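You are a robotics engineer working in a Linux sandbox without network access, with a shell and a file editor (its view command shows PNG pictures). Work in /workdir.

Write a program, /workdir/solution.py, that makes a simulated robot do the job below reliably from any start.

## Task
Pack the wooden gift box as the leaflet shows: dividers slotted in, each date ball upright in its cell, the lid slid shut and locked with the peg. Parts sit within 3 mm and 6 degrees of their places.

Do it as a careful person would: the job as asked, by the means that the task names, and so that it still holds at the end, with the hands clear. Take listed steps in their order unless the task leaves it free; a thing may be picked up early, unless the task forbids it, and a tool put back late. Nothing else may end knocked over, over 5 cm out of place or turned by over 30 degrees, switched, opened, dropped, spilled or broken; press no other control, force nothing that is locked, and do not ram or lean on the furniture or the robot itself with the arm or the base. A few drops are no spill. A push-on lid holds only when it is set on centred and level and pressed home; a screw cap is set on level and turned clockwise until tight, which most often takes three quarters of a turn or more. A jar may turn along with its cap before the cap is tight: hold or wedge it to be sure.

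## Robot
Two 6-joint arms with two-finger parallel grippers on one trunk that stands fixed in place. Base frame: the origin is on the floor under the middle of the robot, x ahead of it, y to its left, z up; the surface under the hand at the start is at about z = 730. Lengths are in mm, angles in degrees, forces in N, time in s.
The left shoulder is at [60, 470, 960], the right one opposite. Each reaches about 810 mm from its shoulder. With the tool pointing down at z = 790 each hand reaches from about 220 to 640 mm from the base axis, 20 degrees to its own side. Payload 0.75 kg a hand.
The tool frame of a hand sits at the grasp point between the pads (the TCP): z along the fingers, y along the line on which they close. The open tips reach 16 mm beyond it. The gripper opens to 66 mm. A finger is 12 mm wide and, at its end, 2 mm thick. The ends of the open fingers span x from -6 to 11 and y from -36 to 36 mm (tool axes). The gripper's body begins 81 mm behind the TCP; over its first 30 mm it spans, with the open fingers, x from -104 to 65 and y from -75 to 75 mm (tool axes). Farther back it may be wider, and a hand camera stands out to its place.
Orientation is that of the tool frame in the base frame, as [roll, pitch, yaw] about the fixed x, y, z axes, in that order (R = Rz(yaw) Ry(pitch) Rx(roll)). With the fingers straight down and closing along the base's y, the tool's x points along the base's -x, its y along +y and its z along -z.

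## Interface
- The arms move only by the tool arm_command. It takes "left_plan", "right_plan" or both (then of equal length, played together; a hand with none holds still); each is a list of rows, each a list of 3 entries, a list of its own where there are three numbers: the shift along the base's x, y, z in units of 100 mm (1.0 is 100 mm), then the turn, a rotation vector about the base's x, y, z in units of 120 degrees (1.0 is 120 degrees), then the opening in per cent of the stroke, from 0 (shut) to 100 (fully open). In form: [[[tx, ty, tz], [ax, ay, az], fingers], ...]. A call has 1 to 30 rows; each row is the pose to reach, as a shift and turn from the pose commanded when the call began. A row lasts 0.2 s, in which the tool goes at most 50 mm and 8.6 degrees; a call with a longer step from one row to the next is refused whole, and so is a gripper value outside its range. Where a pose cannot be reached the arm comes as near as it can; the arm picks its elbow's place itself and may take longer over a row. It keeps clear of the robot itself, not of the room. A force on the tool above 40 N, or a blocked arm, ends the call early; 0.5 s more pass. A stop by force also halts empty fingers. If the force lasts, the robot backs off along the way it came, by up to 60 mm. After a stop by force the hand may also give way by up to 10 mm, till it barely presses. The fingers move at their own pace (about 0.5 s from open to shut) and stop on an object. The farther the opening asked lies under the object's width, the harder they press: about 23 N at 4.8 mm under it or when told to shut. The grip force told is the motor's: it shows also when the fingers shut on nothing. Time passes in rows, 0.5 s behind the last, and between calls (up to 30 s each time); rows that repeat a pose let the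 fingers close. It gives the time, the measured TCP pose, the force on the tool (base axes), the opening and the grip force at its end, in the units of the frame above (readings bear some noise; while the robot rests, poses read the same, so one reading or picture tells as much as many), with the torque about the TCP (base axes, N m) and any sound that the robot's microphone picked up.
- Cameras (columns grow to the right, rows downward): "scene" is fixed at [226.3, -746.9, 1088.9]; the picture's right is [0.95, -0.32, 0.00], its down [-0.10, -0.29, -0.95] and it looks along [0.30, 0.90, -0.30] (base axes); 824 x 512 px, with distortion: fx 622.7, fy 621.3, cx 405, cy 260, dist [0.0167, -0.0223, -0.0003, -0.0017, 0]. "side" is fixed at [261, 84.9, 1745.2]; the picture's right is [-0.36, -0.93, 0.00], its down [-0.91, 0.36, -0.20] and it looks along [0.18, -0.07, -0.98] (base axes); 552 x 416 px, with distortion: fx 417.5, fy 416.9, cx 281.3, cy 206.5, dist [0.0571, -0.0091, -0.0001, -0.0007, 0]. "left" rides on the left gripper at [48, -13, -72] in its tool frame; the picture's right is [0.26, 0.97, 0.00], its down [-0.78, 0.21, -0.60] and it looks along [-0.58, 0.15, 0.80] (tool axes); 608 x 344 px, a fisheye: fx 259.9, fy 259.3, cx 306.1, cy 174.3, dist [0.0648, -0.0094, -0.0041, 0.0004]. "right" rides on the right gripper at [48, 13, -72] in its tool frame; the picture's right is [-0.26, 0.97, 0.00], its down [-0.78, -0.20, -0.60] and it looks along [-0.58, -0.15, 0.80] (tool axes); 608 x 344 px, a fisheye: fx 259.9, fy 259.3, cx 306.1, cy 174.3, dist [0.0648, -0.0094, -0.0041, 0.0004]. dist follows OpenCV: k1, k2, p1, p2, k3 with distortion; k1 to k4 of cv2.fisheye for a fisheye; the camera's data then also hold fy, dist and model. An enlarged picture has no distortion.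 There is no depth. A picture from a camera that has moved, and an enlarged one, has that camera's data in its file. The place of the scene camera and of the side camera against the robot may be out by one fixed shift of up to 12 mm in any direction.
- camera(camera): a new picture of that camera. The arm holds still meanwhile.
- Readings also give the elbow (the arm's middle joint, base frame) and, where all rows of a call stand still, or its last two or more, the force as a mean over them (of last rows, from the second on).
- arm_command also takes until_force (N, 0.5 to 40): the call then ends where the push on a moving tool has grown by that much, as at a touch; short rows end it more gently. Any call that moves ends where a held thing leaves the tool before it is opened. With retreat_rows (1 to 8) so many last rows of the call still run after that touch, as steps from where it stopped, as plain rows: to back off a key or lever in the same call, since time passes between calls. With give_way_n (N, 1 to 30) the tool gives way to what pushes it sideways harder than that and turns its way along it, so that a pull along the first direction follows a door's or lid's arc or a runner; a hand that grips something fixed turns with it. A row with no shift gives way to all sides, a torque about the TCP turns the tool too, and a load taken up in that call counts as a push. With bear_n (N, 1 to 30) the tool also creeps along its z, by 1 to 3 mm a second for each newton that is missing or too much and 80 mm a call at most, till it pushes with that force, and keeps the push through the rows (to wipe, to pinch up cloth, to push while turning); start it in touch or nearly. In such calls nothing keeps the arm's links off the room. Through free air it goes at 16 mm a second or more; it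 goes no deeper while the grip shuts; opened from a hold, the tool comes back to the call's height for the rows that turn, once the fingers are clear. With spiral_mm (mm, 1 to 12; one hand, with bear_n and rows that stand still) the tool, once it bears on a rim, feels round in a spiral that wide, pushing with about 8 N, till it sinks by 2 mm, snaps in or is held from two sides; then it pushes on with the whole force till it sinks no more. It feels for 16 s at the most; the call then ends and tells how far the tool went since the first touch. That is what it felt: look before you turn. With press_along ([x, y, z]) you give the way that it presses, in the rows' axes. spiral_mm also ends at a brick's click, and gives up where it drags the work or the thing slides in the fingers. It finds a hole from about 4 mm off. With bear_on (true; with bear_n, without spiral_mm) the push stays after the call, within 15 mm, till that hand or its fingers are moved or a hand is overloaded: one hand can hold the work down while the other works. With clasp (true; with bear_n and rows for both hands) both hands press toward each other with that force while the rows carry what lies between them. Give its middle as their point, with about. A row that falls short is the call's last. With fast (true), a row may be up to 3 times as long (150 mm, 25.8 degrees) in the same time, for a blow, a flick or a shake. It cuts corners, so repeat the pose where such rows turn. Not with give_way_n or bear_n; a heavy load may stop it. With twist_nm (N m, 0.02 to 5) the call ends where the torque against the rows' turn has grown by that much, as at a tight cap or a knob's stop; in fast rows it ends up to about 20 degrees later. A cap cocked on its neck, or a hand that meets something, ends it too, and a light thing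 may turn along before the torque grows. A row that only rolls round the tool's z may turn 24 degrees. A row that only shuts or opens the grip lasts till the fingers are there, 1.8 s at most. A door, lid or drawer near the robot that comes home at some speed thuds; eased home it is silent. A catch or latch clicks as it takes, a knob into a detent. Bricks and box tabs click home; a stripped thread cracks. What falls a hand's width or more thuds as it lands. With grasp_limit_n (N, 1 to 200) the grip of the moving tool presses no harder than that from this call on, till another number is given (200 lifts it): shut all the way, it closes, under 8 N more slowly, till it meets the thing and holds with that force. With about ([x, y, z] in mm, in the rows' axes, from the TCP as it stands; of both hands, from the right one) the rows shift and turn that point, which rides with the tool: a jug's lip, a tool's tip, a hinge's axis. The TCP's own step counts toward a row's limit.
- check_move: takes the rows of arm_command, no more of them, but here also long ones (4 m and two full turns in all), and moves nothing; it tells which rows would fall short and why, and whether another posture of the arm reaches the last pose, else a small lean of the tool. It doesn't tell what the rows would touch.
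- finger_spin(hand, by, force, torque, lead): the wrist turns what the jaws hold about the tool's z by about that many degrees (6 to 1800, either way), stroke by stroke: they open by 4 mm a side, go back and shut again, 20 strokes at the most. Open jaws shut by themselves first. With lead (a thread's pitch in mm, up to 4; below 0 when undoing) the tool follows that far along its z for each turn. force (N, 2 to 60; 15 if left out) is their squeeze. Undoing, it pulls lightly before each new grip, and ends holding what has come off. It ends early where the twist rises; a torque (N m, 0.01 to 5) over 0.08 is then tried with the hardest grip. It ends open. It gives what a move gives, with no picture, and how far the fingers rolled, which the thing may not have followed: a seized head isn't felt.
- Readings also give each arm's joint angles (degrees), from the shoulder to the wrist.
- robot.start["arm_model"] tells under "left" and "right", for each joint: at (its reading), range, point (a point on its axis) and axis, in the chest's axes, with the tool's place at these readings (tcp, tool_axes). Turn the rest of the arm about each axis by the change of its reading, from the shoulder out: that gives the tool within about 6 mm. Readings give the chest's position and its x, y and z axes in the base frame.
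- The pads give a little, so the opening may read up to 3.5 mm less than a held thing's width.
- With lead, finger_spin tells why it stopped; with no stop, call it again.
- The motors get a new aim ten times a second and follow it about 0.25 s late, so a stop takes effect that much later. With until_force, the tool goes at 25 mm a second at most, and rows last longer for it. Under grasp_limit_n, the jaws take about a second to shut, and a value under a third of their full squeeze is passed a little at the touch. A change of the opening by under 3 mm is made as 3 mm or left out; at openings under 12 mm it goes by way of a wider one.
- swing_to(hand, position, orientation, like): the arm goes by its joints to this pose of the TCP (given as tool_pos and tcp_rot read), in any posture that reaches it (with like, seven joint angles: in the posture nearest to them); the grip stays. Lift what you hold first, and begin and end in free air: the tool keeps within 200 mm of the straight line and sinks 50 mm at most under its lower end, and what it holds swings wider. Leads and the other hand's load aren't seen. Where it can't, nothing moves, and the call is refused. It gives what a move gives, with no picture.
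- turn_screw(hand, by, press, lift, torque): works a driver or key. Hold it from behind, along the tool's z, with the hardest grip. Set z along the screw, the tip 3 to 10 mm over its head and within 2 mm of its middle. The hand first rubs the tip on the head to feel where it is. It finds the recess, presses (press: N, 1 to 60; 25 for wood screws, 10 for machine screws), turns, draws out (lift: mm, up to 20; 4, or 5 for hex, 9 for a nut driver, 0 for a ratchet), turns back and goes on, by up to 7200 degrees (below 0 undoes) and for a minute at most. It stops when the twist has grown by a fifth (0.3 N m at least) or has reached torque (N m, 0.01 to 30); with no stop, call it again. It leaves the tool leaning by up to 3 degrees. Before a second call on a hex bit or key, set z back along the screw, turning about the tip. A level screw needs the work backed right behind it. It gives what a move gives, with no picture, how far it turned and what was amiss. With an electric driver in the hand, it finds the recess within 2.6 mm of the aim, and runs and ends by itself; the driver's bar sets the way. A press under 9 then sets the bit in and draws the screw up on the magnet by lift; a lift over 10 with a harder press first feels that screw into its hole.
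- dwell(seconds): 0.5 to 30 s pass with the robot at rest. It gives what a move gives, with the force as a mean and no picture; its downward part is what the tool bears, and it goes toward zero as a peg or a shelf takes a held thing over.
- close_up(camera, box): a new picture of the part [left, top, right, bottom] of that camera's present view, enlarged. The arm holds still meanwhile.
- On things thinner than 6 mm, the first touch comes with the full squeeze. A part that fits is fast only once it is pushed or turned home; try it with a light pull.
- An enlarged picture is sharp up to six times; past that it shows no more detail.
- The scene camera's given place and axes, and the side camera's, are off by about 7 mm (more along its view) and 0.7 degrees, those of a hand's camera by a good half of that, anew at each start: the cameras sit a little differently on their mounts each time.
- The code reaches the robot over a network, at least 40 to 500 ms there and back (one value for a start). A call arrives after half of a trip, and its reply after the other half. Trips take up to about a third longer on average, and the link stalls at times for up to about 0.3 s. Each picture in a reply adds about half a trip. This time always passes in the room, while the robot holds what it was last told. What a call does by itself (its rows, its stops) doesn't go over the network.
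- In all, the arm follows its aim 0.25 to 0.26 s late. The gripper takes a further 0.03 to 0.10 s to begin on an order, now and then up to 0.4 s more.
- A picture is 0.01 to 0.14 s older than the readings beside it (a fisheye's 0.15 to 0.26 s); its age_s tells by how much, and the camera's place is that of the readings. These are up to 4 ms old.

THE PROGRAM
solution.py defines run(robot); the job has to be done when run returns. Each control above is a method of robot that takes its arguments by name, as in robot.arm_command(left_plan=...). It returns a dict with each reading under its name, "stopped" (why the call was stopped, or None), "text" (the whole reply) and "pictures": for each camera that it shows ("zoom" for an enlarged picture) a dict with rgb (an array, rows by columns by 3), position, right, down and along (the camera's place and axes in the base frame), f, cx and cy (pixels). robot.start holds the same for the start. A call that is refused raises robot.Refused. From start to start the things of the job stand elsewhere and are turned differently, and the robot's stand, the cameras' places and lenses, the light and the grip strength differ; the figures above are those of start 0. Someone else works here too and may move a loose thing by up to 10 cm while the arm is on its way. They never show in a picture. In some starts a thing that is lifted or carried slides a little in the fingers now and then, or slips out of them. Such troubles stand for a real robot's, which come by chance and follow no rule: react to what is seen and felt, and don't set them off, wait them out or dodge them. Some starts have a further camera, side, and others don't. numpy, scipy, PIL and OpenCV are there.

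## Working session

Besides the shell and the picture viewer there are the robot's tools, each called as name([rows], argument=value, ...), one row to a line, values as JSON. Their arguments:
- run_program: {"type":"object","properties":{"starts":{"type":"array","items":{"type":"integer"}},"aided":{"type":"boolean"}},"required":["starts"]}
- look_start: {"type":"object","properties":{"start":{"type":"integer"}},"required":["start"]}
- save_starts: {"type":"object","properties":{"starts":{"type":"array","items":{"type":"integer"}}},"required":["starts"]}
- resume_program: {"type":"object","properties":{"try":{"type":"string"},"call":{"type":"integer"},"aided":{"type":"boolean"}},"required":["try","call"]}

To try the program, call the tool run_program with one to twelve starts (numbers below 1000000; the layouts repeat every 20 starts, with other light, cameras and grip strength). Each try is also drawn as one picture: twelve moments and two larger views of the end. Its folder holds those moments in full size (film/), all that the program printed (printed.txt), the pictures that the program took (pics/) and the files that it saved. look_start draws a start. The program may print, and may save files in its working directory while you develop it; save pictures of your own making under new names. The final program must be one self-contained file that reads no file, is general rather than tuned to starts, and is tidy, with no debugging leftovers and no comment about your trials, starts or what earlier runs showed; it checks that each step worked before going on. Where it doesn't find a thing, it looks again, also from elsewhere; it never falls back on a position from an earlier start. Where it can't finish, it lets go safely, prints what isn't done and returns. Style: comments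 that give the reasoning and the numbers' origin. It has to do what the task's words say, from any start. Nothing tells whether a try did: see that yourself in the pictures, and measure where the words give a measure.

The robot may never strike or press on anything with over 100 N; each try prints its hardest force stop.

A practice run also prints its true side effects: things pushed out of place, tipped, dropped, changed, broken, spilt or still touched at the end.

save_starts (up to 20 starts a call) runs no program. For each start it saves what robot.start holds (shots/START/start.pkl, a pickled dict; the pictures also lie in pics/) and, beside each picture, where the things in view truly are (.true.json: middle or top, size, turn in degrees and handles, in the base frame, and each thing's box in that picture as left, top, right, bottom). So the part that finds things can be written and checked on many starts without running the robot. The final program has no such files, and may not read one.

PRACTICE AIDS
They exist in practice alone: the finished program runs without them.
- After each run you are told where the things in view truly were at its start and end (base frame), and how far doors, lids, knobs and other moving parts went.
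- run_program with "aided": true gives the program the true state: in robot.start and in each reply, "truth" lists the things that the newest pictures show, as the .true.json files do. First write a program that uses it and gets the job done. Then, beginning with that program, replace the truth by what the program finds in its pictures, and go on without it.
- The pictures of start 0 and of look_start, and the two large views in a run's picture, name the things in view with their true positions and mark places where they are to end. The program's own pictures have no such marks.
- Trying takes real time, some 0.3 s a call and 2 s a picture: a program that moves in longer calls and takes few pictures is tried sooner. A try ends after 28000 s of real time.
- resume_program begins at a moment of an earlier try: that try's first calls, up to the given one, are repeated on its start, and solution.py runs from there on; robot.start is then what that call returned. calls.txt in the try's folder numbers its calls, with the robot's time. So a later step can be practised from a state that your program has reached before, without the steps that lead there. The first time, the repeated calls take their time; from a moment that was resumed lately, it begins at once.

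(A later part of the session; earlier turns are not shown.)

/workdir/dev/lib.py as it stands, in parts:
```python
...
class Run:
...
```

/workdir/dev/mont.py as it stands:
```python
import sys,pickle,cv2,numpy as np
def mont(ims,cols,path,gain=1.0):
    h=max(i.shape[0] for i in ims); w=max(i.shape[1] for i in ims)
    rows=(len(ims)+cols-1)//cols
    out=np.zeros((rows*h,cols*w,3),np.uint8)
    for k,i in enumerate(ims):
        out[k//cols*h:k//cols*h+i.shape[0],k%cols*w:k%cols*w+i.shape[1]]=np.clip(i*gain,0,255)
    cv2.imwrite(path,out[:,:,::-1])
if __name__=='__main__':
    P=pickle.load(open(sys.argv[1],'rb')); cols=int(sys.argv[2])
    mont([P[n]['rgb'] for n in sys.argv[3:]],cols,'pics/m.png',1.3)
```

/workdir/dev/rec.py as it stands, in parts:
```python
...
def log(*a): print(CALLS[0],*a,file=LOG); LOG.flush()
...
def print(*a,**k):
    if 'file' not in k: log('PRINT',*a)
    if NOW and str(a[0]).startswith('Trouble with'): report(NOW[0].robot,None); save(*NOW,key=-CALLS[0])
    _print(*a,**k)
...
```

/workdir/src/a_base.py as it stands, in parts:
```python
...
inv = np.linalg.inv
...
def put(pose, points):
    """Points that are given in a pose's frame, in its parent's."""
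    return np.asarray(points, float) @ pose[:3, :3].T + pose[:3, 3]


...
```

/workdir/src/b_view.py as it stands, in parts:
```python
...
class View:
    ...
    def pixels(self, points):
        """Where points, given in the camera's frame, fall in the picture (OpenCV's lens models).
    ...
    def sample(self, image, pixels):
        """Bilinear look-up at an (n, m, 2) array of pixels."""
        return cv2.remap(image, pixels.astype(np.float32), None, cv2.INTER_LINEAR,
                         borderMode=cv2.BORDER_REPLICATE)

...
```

```bash
cd /workdir && cat runs/053_start121/log.txt | tail -150 | cut -c1-220; cat dev/lib.py dev/pm.py dev/pc.py
```

```text
646 #46 see_load_<measure peg 0.71 52 [ 0.9 -0.3  0.1 -0.9 -0.9 -0. ] @ [322.9 128.4 791.8]
646 HIDDEN False
647   move r follow__<settle [323.  127.8 842.8] by 0.9 miss [-0.9  0.2  0.9] F [ -5.6 -12.   -3.8]
648 #47 look_at_hole<measure lid 0.87 291 [-0.2  0.1 -0.2  0.  -0.1 -0. ] @ [372.1  26.2 731.6]
648 #48 see_load_<measure peg 0.63 46 [ 0.7 -0.3  0.  -0.8 -0.7  0. ] @ [322.8 128.9 792.8]
648 HIDDEN False
649   move r follow__<settle [323.  127.8 843.8] by 0.9 miss [0.3 0.1 0.7] F [-4.4 -6.9 -3.2]
650 #49 look_at_hole<measure lid 0.87 289 [ 0.1 -0.  -0.1 -0.   0.  -0. ] @ [372.1  26.2 731.5]
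650 #50 see_load_<measure peg 0.78 57 [ 0.8 -0.4  0.  -1.  -1.   0. ] @ [324.1 128.8 793.6]
650 HIDDEN False
651   move r follow__<move [323.3 127.9 826.7] by 17.7 miss [-0.3 -0.7  2. ] F [ 6.7 17.9 -0.6]
652 #51 look_at_hole<measure lid 0.62 203 [-0.3  0.3  0.5 -0.1 -0.1 -0.2] @ [371.8  26.6 731.9]
652 #52 look_at_hole<measure lid 0.65 216 [ 0.3  0.5 -0.2 -0.8 -0.8 -0.5] @ [372.4  26.7 731.2]
652 #53 see_load_<measure peg 0.72 29 [ 0.8 -0.2  0.1 -0.7 -0.5 -0. ] @ [323.8 128.6 777.9]
652 HIDDEN False
653   move r follow__<move [323.  127.3 826.8] by 1.9 miss [-0.6 -1.1 -2.9] F [-0.6 -0.7 -4.1]
654 #54 look_at_hole<measure lid 0.74 245 [-0.2  0.8  0.1 -0.1 -0.1 -0.1] @ [371.5  27.3 732. ]
654 #55 see_load_<measure peg 0.57 17 [ 0.3  0.   0.1 -0.5 -0.2 -0. ] @ [322.6 127.7 773.1]
654 #56 see_load_<measure peg 0.77 23 [ 0.9 -0.8  0.4 -1.7 -1.5  0. ] @ [323.2 126.8 773.3]
654 HIDDEN False
655   move r follow__<move [322.3 126.1 833.9] by 10.0 miss [ 0.5 -0.8  4.9] F [ -4.4 -10.4  -1. ]
656   move r follow__<move [330.9 140.1 826.4] by 20.9 miss [0.2 0.3 7.9] F [4.4 9.  1.7]
657 #57 look_at_hole<measure lid 0.22 68 [ 0.6 -0.  -0.5  0.  -0.  -0.2] @ [372.1  27.3 731.5]
657 #58 look_at_hole<measure lid 0.75 226 [-13.8   4.5   8.6   0.3  -0.5  -0.1] @ [357.8  32.  740.6]
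657 #59 see_load_<measure peg 0.70 30 [ 1.2 -0.3  0.2 -0.8 -0.4 -0. ] @ [332.8 141.6 783.6]
657 HIDDEN False
658   move r follow__<move [313.7 141.6 839.1] by 18.1 miss [-2.   0.6 -1. ] F [ 5.8 15.6 -0.5]
659 #60 look_at_hole<measure lid 0.68 219 [-1.7 -0.1  0.8 -0.  -0.1  0.1] @ [356.1  31.9 741.4]
659 #61 see_load_<measure peg 0.69 37 [ 1.4 -0.5  0.2 -1.2 -1.  -0. ] @ [313.5 143.3 787.4]
659 HIDDEN False
660   move r follow__<move [311.8 142.2 822.9] by 15.1 miss [0.4 0.5 0.8] F [ -6.5 -17.9  -1.3]
661 #62 look_at_hole<measure lid 0.66 215 [-1.6  3.9 -0.9 -0.1 -0.1  0. ] @ [354.5  35.8 740.5]
661 #63 look_at_hole<measure lid 0.67 219 [-0.3  4.  -1.6 -0.8 -0.5 -0.1] @ [355.8  35.9 739.9]
661 #64 see_load_<measure peg 0.78 18 [-0.2  0.1  0.  -0.2 -0.2  0. ] @ [313.7 143.8 773.1]
661 HIDDEN False
662   move r follow__<move [312.2 142.7 822. ] by 1.8 miss [ 0.4  0.  -1.4] F [ -5.5 -12.5  -2.8]
663 #65 look_at_hole<measure lid 0.63 194 [ 0.5  1.2 -0.2 -0.  -0.1  0.1] @ [355.1  37.  740.3]
663 #66 look_at_hole<measure lid 0.58 176 [-2.8  0.6  1.1 -0.3 -0.7 -0.2] @ [351.7  36.4 741.6]
663 #67 see_load_<measure peg 0.00 0 [-0. -0.  0. -0. -0. -0.] @ [314.1 143.5 769.9]
663 #68 see_load_<measure peg 0.00 0 [-0. -0.  0. -0. -0. -0.] @ [314.1 143.5 769.9]
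663 PRINT Trouble with the peg: the peg isn't seen where it should be.
664 TRUTHS [('wooden gift box', [373.0, 27.0, 757.0], -90.0, 0), ('long divider', [346.0, 25.0, 748.0], -90.0, 0), ('short divider', [373.0, 54.0, 748.0], 0.0, 0), ('long divider', [399.0, 24.0, 748.0], -90.0, 0), ('shor
665 grip left 66.0 -> 65.5 0.1
666   move r follow__<move [312.5 142.7 865. ] by 44.4 miss [-0.5 -2.2 -3.1] F [-3.  -6.8 -3.5]
669   move l follow__<move [400. 138. 910.] by 213.2 miss [-1.4  0.2 -1.6] F [-0.7  1.4 -2. ]
670 #69 find<search box 0.47 679 [-3.2 -6.2 -4.8  1.5  0.2  0.3] @ [351.8  30.8 735.6]
670 #70 find_lid<find_box lid 0.94 607 [ 1.  -0.1 -0.1 -0.1 -0.1 -0.5] @ [372.2  39.3 729.9]
670 #71 find_box<find box 0.49 831 [ 0.5 -1.8 -0.2 -0.8 -0.8  0.4] @ [372.6  37.5 729.8]
671   move l follow__<move [480. 158. 910.] by 83.8 miss [-1.1  0.3 -0.2] F [-6.9  5.8 -3.2]
672 #72 find<search box 0.52 286 [  8.  -12.  -10.8  -0.6   0.2   1.1] @ [363.   24.9 729.5]
672 #73 find_lid<find_box lid 0.94 464 [-0.1 -0.3 -0.7 -0.3  0.1 -0.5] @ [371.4  38.8 729.3]
672 #74 find_box<find box 0.45 400 [ 0.7  0.2  1.6 -1.   0.   0.4] @ [372.  39. 731.]
673   move l follow__<move [380.  88. 910.] by 121.3 miss [ 1.6 -1.1 -3.7] F [ 10.2 -12.   -0.5]
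674 #75 find<search box 0.53 769 [ 9.  -4.5  3.2  0.1 -0.1  0.3] @ [364.   32.4 743.6]
674 #76 find_lid<find_box lid 0.95 486 [ 0.7  0.7 -0.7  0.   0.4 -0.4] @ [371.5  39.6 729.3]
674 #77 find_box<find box 0.64 958 [ 0.5 -5.8 -0.8 -0.1 -0.7  0.2] @ [372.   33.8 728.6]
675 grip left 66.0 -> 65.5 0.0
678   move r follow__<move [318.1 130.2 879.2] by 407.2 miss [ 1.7 -0.7  1.3] F [-2.9 -8.  -0.7]
679   move r follow__<move [318.1 130.2 869.2] by 11.4 miss [1.1 0.2 3.1] F [-3.1 -7.4 -0.9]
680   move r follow__<settle [318.  130.1 872. ] by 1.2 miss [ 0.7 -0.7  1.7] F [3.3 7.7 2.8]
681   move r follow__<move [318.1 130.2 869.2] by 4.6 miss [-0.5  1.3  2. ] F [ 5.6 12.7  2.1]
682   move r follow__<move [318.1 130.2 857.2] by 14.0 miss [-0.5 -0.1 -1.9] F [ 6.6 14.3 -0.4]
683 #78 look_at_hole<enter_peg lid 0.41 144 [ 0.1  0.5  2.8  0.1 -0.  -0.2] @ [372.2  34.3 731.3]
683 #79 look_at_hole<enter_peg lid 0.89 324 [-0.5  6.3  3.6 -0.   0.4 -0.4] @ [371.5  40.1 732.1]
683 #80 enter_peg<lock peg's_hole 0.84 42 [ 0.3  0.8  0.  -0.  -0.  -0. ] @ [319.8 139.3 792.4]
684   move r follow__<move [319.2 137.6 850.1] by 9.4 miss [-0.3 -0.5 -2.4] F [ 4.9 11.5 -0.9]
685 #81 look_at_hole<measure lid 0.84 289 [ 0.1  0.3 -0.5 -0.   0.1 -0.2] @ [371.6  40.4 731.6]
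685 #82 see_load_<measure peg 0.52 39 [ 0.1  0.  -0.1 -0.7 -0.3  0. ] @ [319.6 138.5 796.9]
685 #83 see_load_<measure peg 0.53 39 [ 0.3  0.1 -0.8 -1.7 -0.1  0. ] @ [319.8 138.6 796.2]
685 HIDDEN False
686   move r follow__<move [317.3 135.5 853.2] by 6.0 miss [ 0.4 -2.8 -8.8] F [11.  27.3 -3.1]
687 #84 look_at_hole<measure lid 0.81 283 [ 0.3 -0.5  0.4  0.  -0.   0.1] @ [371.8  39.9 732. ]
687 #85 see_load_<measure peg 0.49 34 [ 0.3  0.1  0.1 -0.5 -0.  -0. ] @ [318.5 133.4 793.8]
687 #86 see_load_<measure peg 0.52 38 [ 0.5 -0.2 -0.5 -1.7 -0.5  0. ] @ [318.7 133.2 793.2]
687 HIDDEN False
688   move r follow__<move [317.  135.6 853.6] by 9.6 miss [1.4 0.  7.3] F [ -7.6 -21.   -1.6]
689 #87 look_at_hole<measure lid 0.84 296 [-0.3  0.  -1.  -0.1  0.1 -0. ] @ [371.6  40.  731. ]
689 #88 see_load_<measure peg 0.43 32 [-0.1  0.1 -0.1 -0.3 -0.3 -0. ] @ [318.9 136.6 810.1]
689 #89 see_load_<measure peg 0.53 39 [ 1.3  1.7 -1.  -0.1 -3.6 -0. ] @ [320.2 138.2 809.1]
689 HIDDEN False
690   move r follow__<move [317.2 135.4 852.5] by 8.4 miss [-3.4  0.2 -0.7] F [-0.1 -0.4 -0.8]
691 #90 look_at_hole<measure lid 0.85 306 [ 0.3  0.1  0.7 -0.1  0.   0.1] @ [371.8  40.  731.7]
691 #91 see_load_<measure peg 0.48 33 [ 0.   0.3  0.1 -0.4 -0.3 -0. ] @ [314.4 136.7 801.2]
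691 #92 see_load_<measure peg 0.49 35 [ 0.7  1.2 -0.7 -0.8 -1.3  0. ] @ [315.1 137.6 800.4]
691 HIDDEN False
692   move r follow__<settle [317.3 135.5 852.3] by 3.5 miss [ 0.5  0.6 -1.2] F [ 7.7 20.2 -0.6]
693 #93 look_at_hole<measure lid 0.88 310 [-0.1  0.2  0.  -0.   0.1 -0.1] @ [371.8  40.2 731.7]
693 #94 see_load_<measure peg 0.40 28 [ 0.   0.2  0.1 -0.4 -0.3 -0. ] @ [318.5 137.7 800.5]
693 #95 see_load_<measure peg 0.43 31 [ 0.8  1.2 -0.5 -0.  -1.4 -0. ] @ [319.2 138.6 799.9]
693 HIDDEN False
694   move r follow__<settle [317.4 135.2 850.8] by 1.0 miss [-0.  -0.8 -1.2] F [-2.5 -4.7 -1.6]
695 #96 look_at_hole<measure lid 0.86 305 [ 0.1 -0.1 -0.1 -0.   0.   0.1] @ [371.9  40.1 731.6]
695 #97 see_load_<measure peg 0.50 35 [ 0.2  0.2  0.1 -0.4 -0.3 -0. ] @ [318.1 135.6 798.9]
695 #98 see_load_<measure peg 0.50 37 [ 0.9  1.  -1.4 -0.6 -1.   0. ] @ [318.7 136.4 797.5]
695 HIDDEN False
696   move r follow__<move [317.3 135.3 853.1] by 3.7 miss [0.8 1.8 5.2] F [0.7 2.4 2.3]
697   move r follow__<move [318.  137.2 845.4] by 13.0 miss [-0.3 -0.1 -3.3] F [ 9.1 20.4 -0.8]
698 #99 look_at_hole<measure lid 0.77 267 [-0.1  0.2  0.7 -0.  -0.  -0. ] @ [371.8  40.4 732.3]
698 #100 see_load_<measure peg 0.48 35 [ 0.2 -0.4 -0.1 -0.4 -0.7 -0. ] @ [318.3 137.9 791.3]
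698 #101 see_load_<measure peg 0.62 37 [ 0.3 -0.9 -0.2 -1.3 -1.4  0. ] @ [318.3 137.4 791.2]
698 HIDDEN False
699   move r follow__<move [317.7 137.  837.5] by 4.5 miss [-0.8 -1.8 -2.7] F [-2.5 -6.6 -1.2]
700 #102 look_at_hole<measure lid 0.73 255 [-0.1 -0.2 -0.2 -0.1 -0.  -0.1] @ [371.8  40.2 732.2]
700 #103 see_load_<measure peg 0.47 24 [ 0.1 -0.2 -0.1 -0.3 -0.7  0. ] @ [317.2 136.  784.1]
700 #104 see_load_<measure peg 0.65 33 [ 0.5 -0.7 -0.3 -1.4 -1.8  0. ] @ [317.6 135.5 783.8]
700 HIDDEN False
701   move r follow__<move [316.9 135.2 844.9] by 10.0 miss [ 0.2 -2.  -5.3] F [ -4.5 -10.9  -3.3]
702   move r follow__<move [324.2 145.7 836.6] by 14.7 miss [ 2.1 -2.9 -1.4] F [-2.5 -7.1 -2.4]
703 #105 look_at_hole<measure lid 0.73 235 [ 0.2 -0.1 -0.3  0.  -0.  -0. ] @ [372.   40.1 731.8]
703 #106 see_load_<measure peg 0.49 26 [ 0.3 -0.2 -0.  -0.5 -0.9 -0. ] @ [327.5 143.9 784.5]
703 #107 see_load_<measure peg 0.60 32 [ 0.3 -1.2  0.3 -1.6 -2.1  0. ] @ [327.5 143.  784.9]
703 HIDDEN False
704   move r follow__<move [322.1 144.1 839.9] by 6.5 miss [ 0.7 -2.2 -7.9] F [10.1 23.9 -1.8]
705 #108 look_at_hole<measure lid 0.72 240 [-0.1  0.1  0.  -0.  -0.   0. ] @ [371.9  40.1 731.8]
705 #109 see_load_<measure peg 0.74 34 [ 0.1 -0.2  0.  -0.1 -0.1  0. ] @ [323.8 141.5 781.7]
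705 HIDDEN False
706   move r follow__<move [322.2 144.7 839.8] by 8.3 miss [-0.4 -1.4 -1.2] F [ 8.6 18.9  0.4]
707 #110 look_at_hole<measure lid 0.75 254 [-0.  -0.2  0.3  0.  -0.  -0.1] @ [371.9  39.9 732.1]
707 #111 see_load_<measure peg 0.66 38 [-0.  -0.1  0.  -0.   0.   0. ] @ [322.6 142.9 788.3]
707 HIDDEN False
708   move r follow__<settle [322.5 144.7 839.2] by 1.6 miss [-1.4 -1.8 -5.8] F [-3.7 -7.5 -2.8]
709 #112 look_at_hole<measure lid 0.72 244 [-0.4 -0.1 -1.9 -0.   0.   0.1] @ [371.5  39.9 730.3]
709 #113 see_load_<measure peg 0.62 32 [ 0.  -0.1  0.  -0.1  0.  -0. ] @ [321.8 142.4 783.1]
709 #114 see_load_<measure peg 0.72 39 [-0.3 -0.8  0.4 -0.7  0.3  0. ] @ [321.4 141.7 783.5]
709 HIDDEN False
710   move r follow__<move [322.5 145.4 837.9] by 5.3 miss [-0.6 -2.  -1.7] F [ 7.6 18.  -0.6]
711 #115 look_at_hole<measure lid 0.73 249 [ 0.5  0.6  2.2 -0.  -0.  -0. ] @ [372.   40.5 732.5]
711 #116 see_load_<measure peg 0.79 42 [ 0.1 -0.3  0.  -0.  -0.  -0. ] @ [322.4 142.4 785.9]
711 HIDDEN False
712   move r follow__<move [322.8 145.8 840.6] by 5.1 miss [ 0.3 -1.6 -2.5] F [ -5.6 -13.7  -1. ]
713 #117 look_at_hole<measure lid 0.78 262 [ 0.3 -0.8 -2.  -0.   0.   0.1] @ [372.2  39.7 730.5]
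713 #118 see_load_<measure peg 0.61 37 [ 0.2 -0.2  0.1 -0.3 -0.2  0. ] @ [323.6 142.7 787.8]
713 #119 see_load_<measure peg 0.62 40 [-0.3 -1.1  0.5 -1.1  0.   0. ] @ [323.2 141.9 788.3]
713 HIDDEN False
714   move r follow__<settle [322.8 145.5 838.5] by 1.4 miss [-3.  -1.1 -9.7] F [11.  25.2 -4. ]
714 PRINT Trouble with the peg: the right arm doesn't reach [320. 144. 813.].
715 TRUTHS [('wooden gift box', [373.0, 27.0, 757.0], -90.0, 0), ('long divider', [346.0, 25.0, 748.0], -90.0, 0), ('short divider', [373.0, 54.0, 748.0], 0.0, 0), ('long divider', [399.0, 24.0, 748.0], -90.0, 0), ('shor
716 grip left 66.0 -> 65.5 0.2
716 PRINT Trouble with the peg: the right arm doesn't reach [320. 144. 865.].
717 TRUTHS [('wooden gift box', [373.0, 27.0, 757.0], -90.0, 0), ('long divider', [346.0, 25.0, 748.0], -90.0, 0), ('short divider', [373.0, 54.0, 748.0], 0.0, 0), ('long divider', [399.0, 24.0, 748.0], -90.0, 0), ('shor
718 grip left 66.0 -> 65.5 0.0
718 PRINT Trouble with the peg: the right arm doesn't reach [320. 144. 865.].
719 TRUTHS [('wooden gift box', [373.0, 27.0, 757.0], -90.0, 0), ('long divider', [346.0, 25.0, 748.0], -90.0, 0), ('short divider', [373.0, 54.0, 748.0], 0.0, 0), ('long divider', [399.0, 24.0, 748.0], -90.0, 0), ('shor
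720 grip left 66.0 -> 65.5 0.1
720 PRINT Trouble with the peg: the right arm doesn't reach [320. 144. 865.].
721 TRUTHS [('wooden gift box', [373.0, 27.0, 757.0], -90.0, 0), ('long divider', [346.0, 25.0, 748.0], -90.0, 0), ('short divider', [373.0, 54.0, 748.0], 0.0, 0), ('long divider', [399.0, 24.0, 748.0], -90.0, 0), ('shor
721 PRINT Not done from 19 the peg
722 grip left 66.0 -> 65.5 0.0
725 TRUTHS [('wooden gift box', [373.0, 27.0, 757.0], -90.0, 0), ('long divider', [346.0, 25.0, 748.0], -90.0, 0), ('short divider', [373.0, 54.0, 748.0], 0.0, 0), ('long divider', [399.0, 24.0, 748.0], -90.0, 0), ('shor
725 RESULT box [373.0, 27.0] 0.0 coco+0+0 0.0,0.5,0 | coco+0+1 0.0,-0.5,0 | coco+1+1 1.0,-0.5,0 | coco+1-1 -1.0,-0.5,0 | coco-1+0 -1.0,-0.5,0 | coco-1-1 0.0,0.5,0 | lid 0.0,13.0,0 | long -0.5,-0.5,0 | long -0.5,0.5,0 | p
import glob,pickle,sys,time,json,os,hashlib
sys.path.insert(0,'/workdir/dev')
for f in sorted(glob.glob('/workdir/src/[a-y]_*.py')): exec(compile(open(f).read(),f,'exec'))
from mont import mont
np.set_printoptions(precision=2,suppress=True,linewidth=200)
def pic(path):
    d=json.load(open(path.replace('.png','.json'))); d['rgb']=cv2.imread(path)[:,:,::-1].copy(); return View(d)
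def unpack(p):
    cls=globals()[p[0]]; s=cls.__new__(cls); s.__dict__.update(p[1]); return s
class Run:
    def __init__(s,name):
        s.dir=sorted(glob.glob(f"/workdir/runs/{name}*"))[0]; s.fits=pickle.load(open(s.dir+'/out.pkl','rb'))['fits']
        idx=s.dir+'/index.json'
        if not os.path.exists(idx): json.dump({hashlib.md5(np.ascontiguousarray(cv2.imread(f)[:,:,::-1])).hexdigest():f for f in glob.glob(s.dir+'/pics/*.png')},open(idx,'w'))
        s.index=json.load(open(idx))
    def __getitem__(s,k):
        d=s.fits[k]; v=pic(s.index[d['md5']]); v.pose=d['pose']; v.hands=[(unpack(a),p) for a,p in d['hands']]
        v.shape=unpack(d['shape']); v.others=[(unpack(a),p) for a,p in d['others']]; v.prior=d['prior']; v.fitted=d['fit']; v.doubt=d['doubt']; v.by=d['by']; v.share=d['share']; v.call=d['call']
        return v
def show(v,items=None,w=400,gain=1.2,crop=None):
    im=np.clip(v.rgb*gain,0,255).astype(np.uint8); x0=y0=0
    if crop: x0,y0,x1,y1=[int(c*n) for c,n in zip(crop,(v.width,v.height)*2)]; im=im[y0:y1,x0:x1]
    scale=w/im.shape[1]; im=np.ascontiguousarray(cv2.resize(im,None,fx=scale,fy=scale,interpolation=cv2.INTER_CUBIC if scale>1 else cv2.INTER_AREA))
    b=inv(v.pose); oth=[(s,b@p) for s,p in getattr(v,'others',[])+v.hands]
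    for shape,T in ([(v.shape,v.fitted)] if items is None else items):
        P,px,n,st=shape.edges(v,b@T,oth)
        if not len(P): continue
        off,found=edge_offsets(v,px,n,st,2)
        for u,ok in zip((px-[x0,y0]+.5)*scale-.5,found&(abs(off)<1)):
            if 0<=u[0]<im.shape[1]-1 and 0<=u[1]<im.shape[0]-1: im[int(round(u[1])),int(round(u[0]))]=(0,255,255) if ok else (255,0,255)
    return im
def fitw(im,w): return cv2.resize(im,(w,int(im.shape[0]*w/im.shape[1])),interpolation=cv2.INTER_AREA)
def snaps(name):
    R=Run(name); out=[]
    for d in pickle.load(open(R.dir+'/snaps.pkl','rb')):
        v=pic(R.index[d['md5']]); v.pose=d['pose']; v.tool=d['tool']; v.hands=[(hand_shape(d['opening']),d['tool'])]; v.truth=d['truth']; v.tag=d['tag']; out.append(v)
    return out
def rehand(v):
    h,T=v.hands[0]
    if len(h.low)==16: v.hands=[(hand_shape(2*(1-h.high[0,1])),T)]
    return v
def dots(v,items=None,w=600,gain=1.3):
    im=np.ascontiguousarray(cv2.resize(np.clip(v.rgb*gain,0,255).astype(np.uint8),(w,w*v.height//v.width))); b=inv(v.pose)
    for shape,T in ([(v.shape,v.fitted)] if items is None else items):
        P,px,n,st=shape.edges(v,b@T,[(s,b@p) for s,p in getattr(v,'others',[])+v.hands])
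        if not len(P): continue
        off,found=edge_offsets(v,px,n,st,2)
        for u,ok in zip((px+.5)*w/v.width-.5,found&(abs(off)<1)): cv2.circle(im,tuple(int(round(c)) for c in u),1,(0,255,255) if ok else (255,0,255),-1)
    return im
import sys,glob,os,cv2,numpy as np
# montage of a run's own pictures: pm.py RUN first last [width]
d=glob.glob('/workdir/runs/'+sys.argv[1]+'*')[0]; a,b=int(sys.argv[2]),int(sys.argv[3]); W=int(sys.argv[4]) if len(sys.argv)>4 else 320
F=sorted(glob.glob(d+'/pics/*.png'),key=lambda f:int(os.path.basename(f).split('_')[0]))
ims=[]
for f in F[a:b or None]:
    im=cv2.imread(f); h,w=im.shape[:2]; s=W/max(h,w); im=cv2.resize(im,None,fx=s,fy=s,interpolation=cv2.INTER_AREA)
    c=np.zeros((W,W,3),np.uint8); c[:im.shape[0],:im.shape[1]]=im[:W,:W]; cv2.putText(c,os.path.basename(f)[:-4],(5,20),0,.6,(255,255,255),2); ims.append(c)
n=1600//W
while len(ims)%n: ims.append(ims[0]*0)
cv2.imwrite('/workdir/pics/m.png',np.vstack([np.hstack(ims[i:i+n]) for i in range(0,len(ims),n)]))
import sys,glob,os,cv2,numpy as np
# crops: pc.py x0 y0 x1 y1 (fractions) RUN:pic ...
x0,y0,x1,y1=map(float,sys.argv[1:5]); ims=[]
for a in sys.argv[5:]:
    r,ks=a.split(':')
    for k in ks.split(','):
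        f=glob.glob('/workdir/runs/%s*/pics/%03d_*.png'%(r,int(k)))[0]; im=cv2.imread(f); h,w=im.shape[:2]
        c=cv2.resize(im[int(y0*h):int(y1*h),int(x0*w):int(x1*w)],(400,400),interpolation=cv2.INTER_CUBIC); c=np.clip(c*1.5,0,255).astype(np.uint8)
        cv2.putText(c,r[-3:]+':'+k,(5,20),0,.6,(255,255,255),2); ims.append(c)
while len(ims)%4: ims.append(ims[0]*0)
cv2.imwrite('/workdir/pics/m.png',np.vstack([np.hstack(ims[i:i+4]) for i in range(0,len(ims),4)]))
```

```bash
cd /workdir/dev && cat > tip2.py <<'EOF'
from lib import *
np.set_printoptions(precision=1,linewidth=240)
R=Run('053_start121'); ims=[]
for k in (50,53,56,64,101,104,107,114):
    v=R[k]; t=np.arange(-4,40,2.)
    px=v.pixels(put(inv(v.pose)@v.fitted,np.outer(t,(0,0,1))))
    r,g,b=np.log(v.sample(v.colour,px[None]))[0].T; y=2*g-r-b
    print(k,v.call,v.fitted[:3,3],y)
    c=px[8].astype(int); h=130
    im=np.clip(v.rgb*1.6,0,255).astype(np.uint8)
    x0,y0=max(c[0]-h,0),max(c[1]-h,0); crop=im[y0:y0+2*h,x0:x0+2*h]; s=400/crop.shape[0]
    crop=np.ascontiguousarray(cv2.resize(crop,(400,400),interpolation=cv2.INTER_CUBIC))
    for i,u in enumerate((px-[x0,y0])*s):
        if t[i] in (0,14,18,26): cv2.circle(crop,tuple(int(a) for a in u),2,(255,0,255),-1)
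    cv2.putText(crop,str(k),(5,20),0,.6,(255,255,255),2); ims.append(crop[:,:,::-1])
print(v.rgb.shape)
cv2.imwrite('/workdir/pics/m.png',np.vstack([np.hstack(ims[i:i+4]) for i in (0,4)]))
EOF
python3 tip2.py
```

```text
50 650 [324.1 128.8 793.6] [0.7 0.6 0.6 0.6 0.6 0.6 0.6 0.6 0.6 0.6 0.6 0.6 0.6 0.8 0.6 0.6 0.6 0.6 0.6 0.6 0.6 0.8]
53 652 [323.8 128.6 777.9] [0.6 0.6 0.6 0.6 0.5 0.6 0.5 0.6 0.6 0.6 0.6 0.6 0.5 1.2 0.5 0.7 0.7 0.6 0.6 0.6 0.6 0.6]
56 654 [323.2 126.8 773.3] [0.5 0.6 0.6 0.5 0.5 0.6 0.5 0.6 0.6 0.6 0.6 0.6 0.5 1.3 0.6 0.6 0.6 0.6 0.6 0.6 0.6 0.6]
64 661 [313.7 143.8 773.1] [0.7 0.7 0.7 0.6 0.6 0.6 0.6 0.6 0.6 0.6 0.6 0.6 0.5 0.8 1.1 0.6 0.6 0.6 0.6 0.6 0.6 0.6]
101 698 [318.3 137.4 791.2] [0.5 0.5 0.5 0.6 0.5 0.5 0.5 0.6 0.6 0.6 0.6 0.6 0.5 0.9 1.  0.6 0.6 0.6 0.6 0.6 0.6 0.6]
104 700 [317.6 135.5 783.8] [0.5 0.5 0.5 0.5 0.5 0.5 0.5 0.6 0.6 0.5 0.5 0.5 0.5 0.8 1.  0.6 0.6 0.6 0.6 0.6 0.6 0.6]
107 703 [327.5 143.  784.9] [0.6 0.6 0.6 0.6 0.6 0.5 0.6 0.6 0.6 0.6 0.5 0.6 0.5 1.1 1.  0.6 0.6 0.6 0.6 0.6 0.6 0.6]
114 709 [321.4 141.7 783.5] [0.6 0.6 0.6 0.6 0.6 0.6 0.6 0.5 0.6 0.6 0.6 0.6 0.5 0.8 1.  0.6 0.6 0.6 0.6 0.6 0.6 0.6]
(608, 608, 3)
```

View /workdir/pics/m.png

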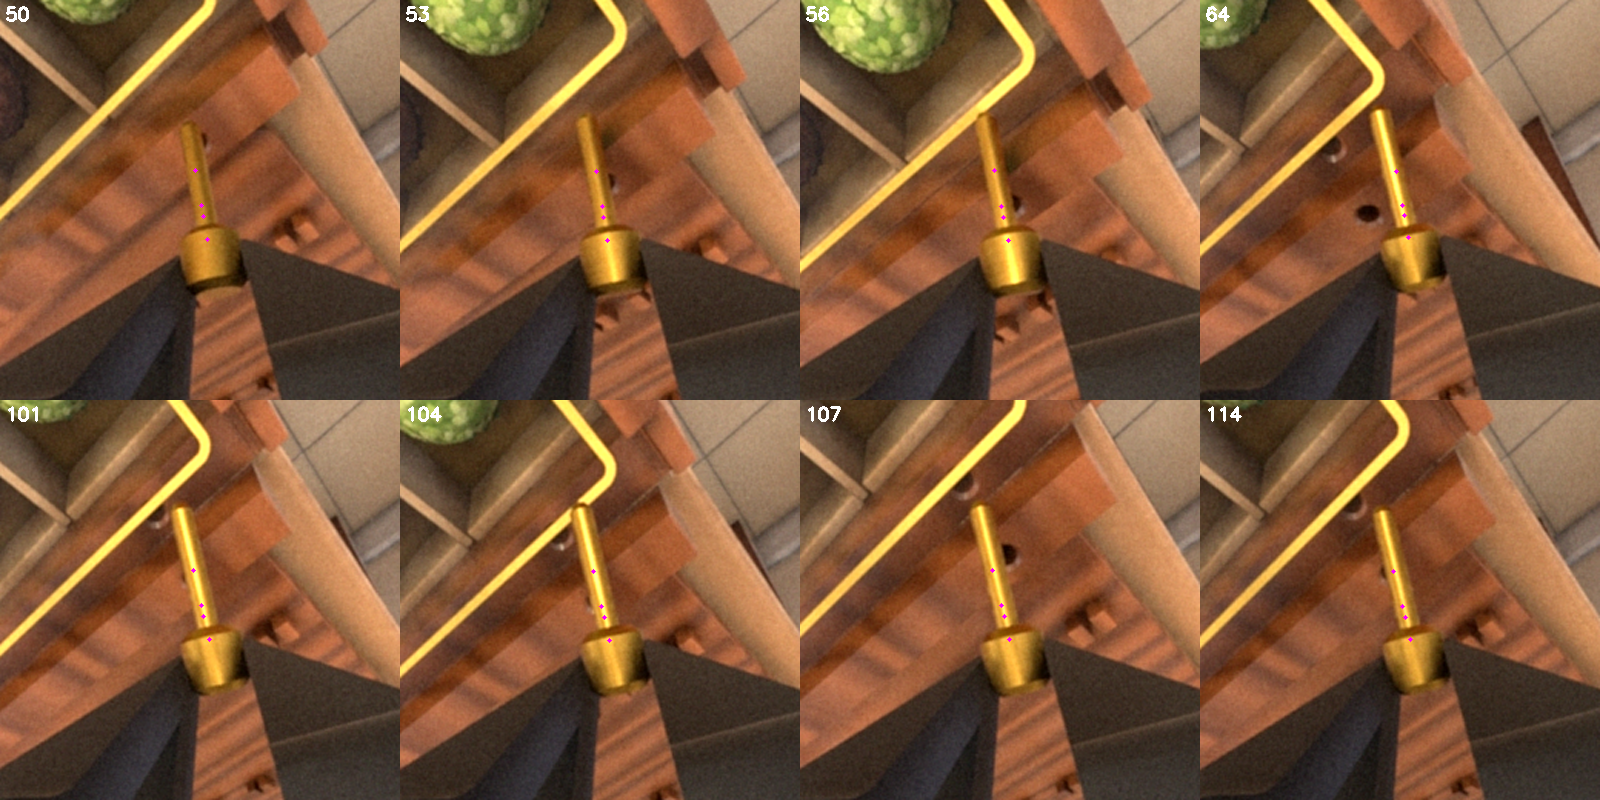

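```bash
cd /workdir && ls runs/049_start121/pics | tail -32 | tr '\n' ' '; cat runs/049_start121/printed.txt | tail; tail -40 runs/049_start121/calls.txt | cut -c1-150
```

```text
668_zoom.json 668_zoom.png 672_zoom.json 672_zoom.png 676_zoom.json 676_zoom.png 678_zoom.json 678_zoom.png 680_zoom.json 680_zoom.png 682_zoom.json 682_zoom.png 684_zoom.json 684_zoom.png 686_zoom.json 686_zoom.png 688_zoom.json 688_zoom.png 692_zoom.json 692_zoom.png 699_left.json 699_left.png 706_zoom.json 706_zoom.png 712_left.json 712_left.png 718_zoom.json 718_zoom.png 725_left.json 725_left.png 731_zoom.json 731_zoom.png Trouble with the peg: the right arm was stopped: the peg has slipped out.
Trouble with the peg: the peg isn't seen in the lid's hole.
Trouble with the peg: the peg isn't seen in the lid's hole.
Trouble with the peg: the peg isn't seen in the lid's hole.
Trouble with the peg: the peg isn't seen in the lid's hole.
Not done: the peg
642 1130.5 s camera
643 1132.6 s arm_command
644 1134.3 s arm_command
645 1135.8 s swing_to
646 1136.8 s swing_to
647 1143.7 s arm_command
648 1144.0 s close_up
649 1146.0 s arm_command
650 1148.0 s arm_command
651 1149.0 s swing_to
652 1150.7 s swing_to
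653 1153.7 s arm_command
654 1154.0 s camera
655 1156.3 s arm_command
656 1157.8 s arm_command
657 1159.4 s swing_to
658 1160.4 s swing_to
659 1167.3 s arm_command
660 1167.6 s close_up
661 1169.5 s arm_command
662 1171.5 s arm_command
663 1173.1 s arm_command
664 1174.1 s swing_to
665 1175.8 s swing_to
666 1179.0 s arm_command
667 1179.3 s camera
668 1181.4 s arm_command
669 1182.8 s arm_command
670 1184.3 s swing_to
671 1185.2 s swing_to
672 1192.1 s arm_command
673 1192.4 s close_up
674 1194.5 s arm_command
675 1196.0 s arm_command
676 1197.0 s swing_to
677 1198.8 s swing_to
678 1200.2 s arm_command
679 1201.6 s arm_command
680 1202.6 s swing_to
681 1203.6 s swing_to
```

```bash
cd /workdir && ls runs/049_start121/pics/*.png | tail -26 | xargs -n1 basename | tr '\n' ' '; python3 dev/pm.py 049_start121 -22 -6 400; python3 dev/pc.py 0.25 0.25 0.85 0.85 049_start121:668,672,676,678,680,682,684,686,688,692,706,718
```

```text
623_zoom.png 625_zoom.png 629_zoom.png 641_zoom.png 643_right.png 645_zoom.png 648_zoom.png 657_left.png 663_right.png 665_zoom.png 668_zoom.png 672_zoom.png 676_zoom.png 678_zoom.png 680_zoom.png 682_zoom.png 684_zoom.png 686_zoom.png 688_zoom.png 692_zoom.png 699_left.png 706_zoom.png 712_left.png 718_zoom.png 725_left.png 731_zoom.png 
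```

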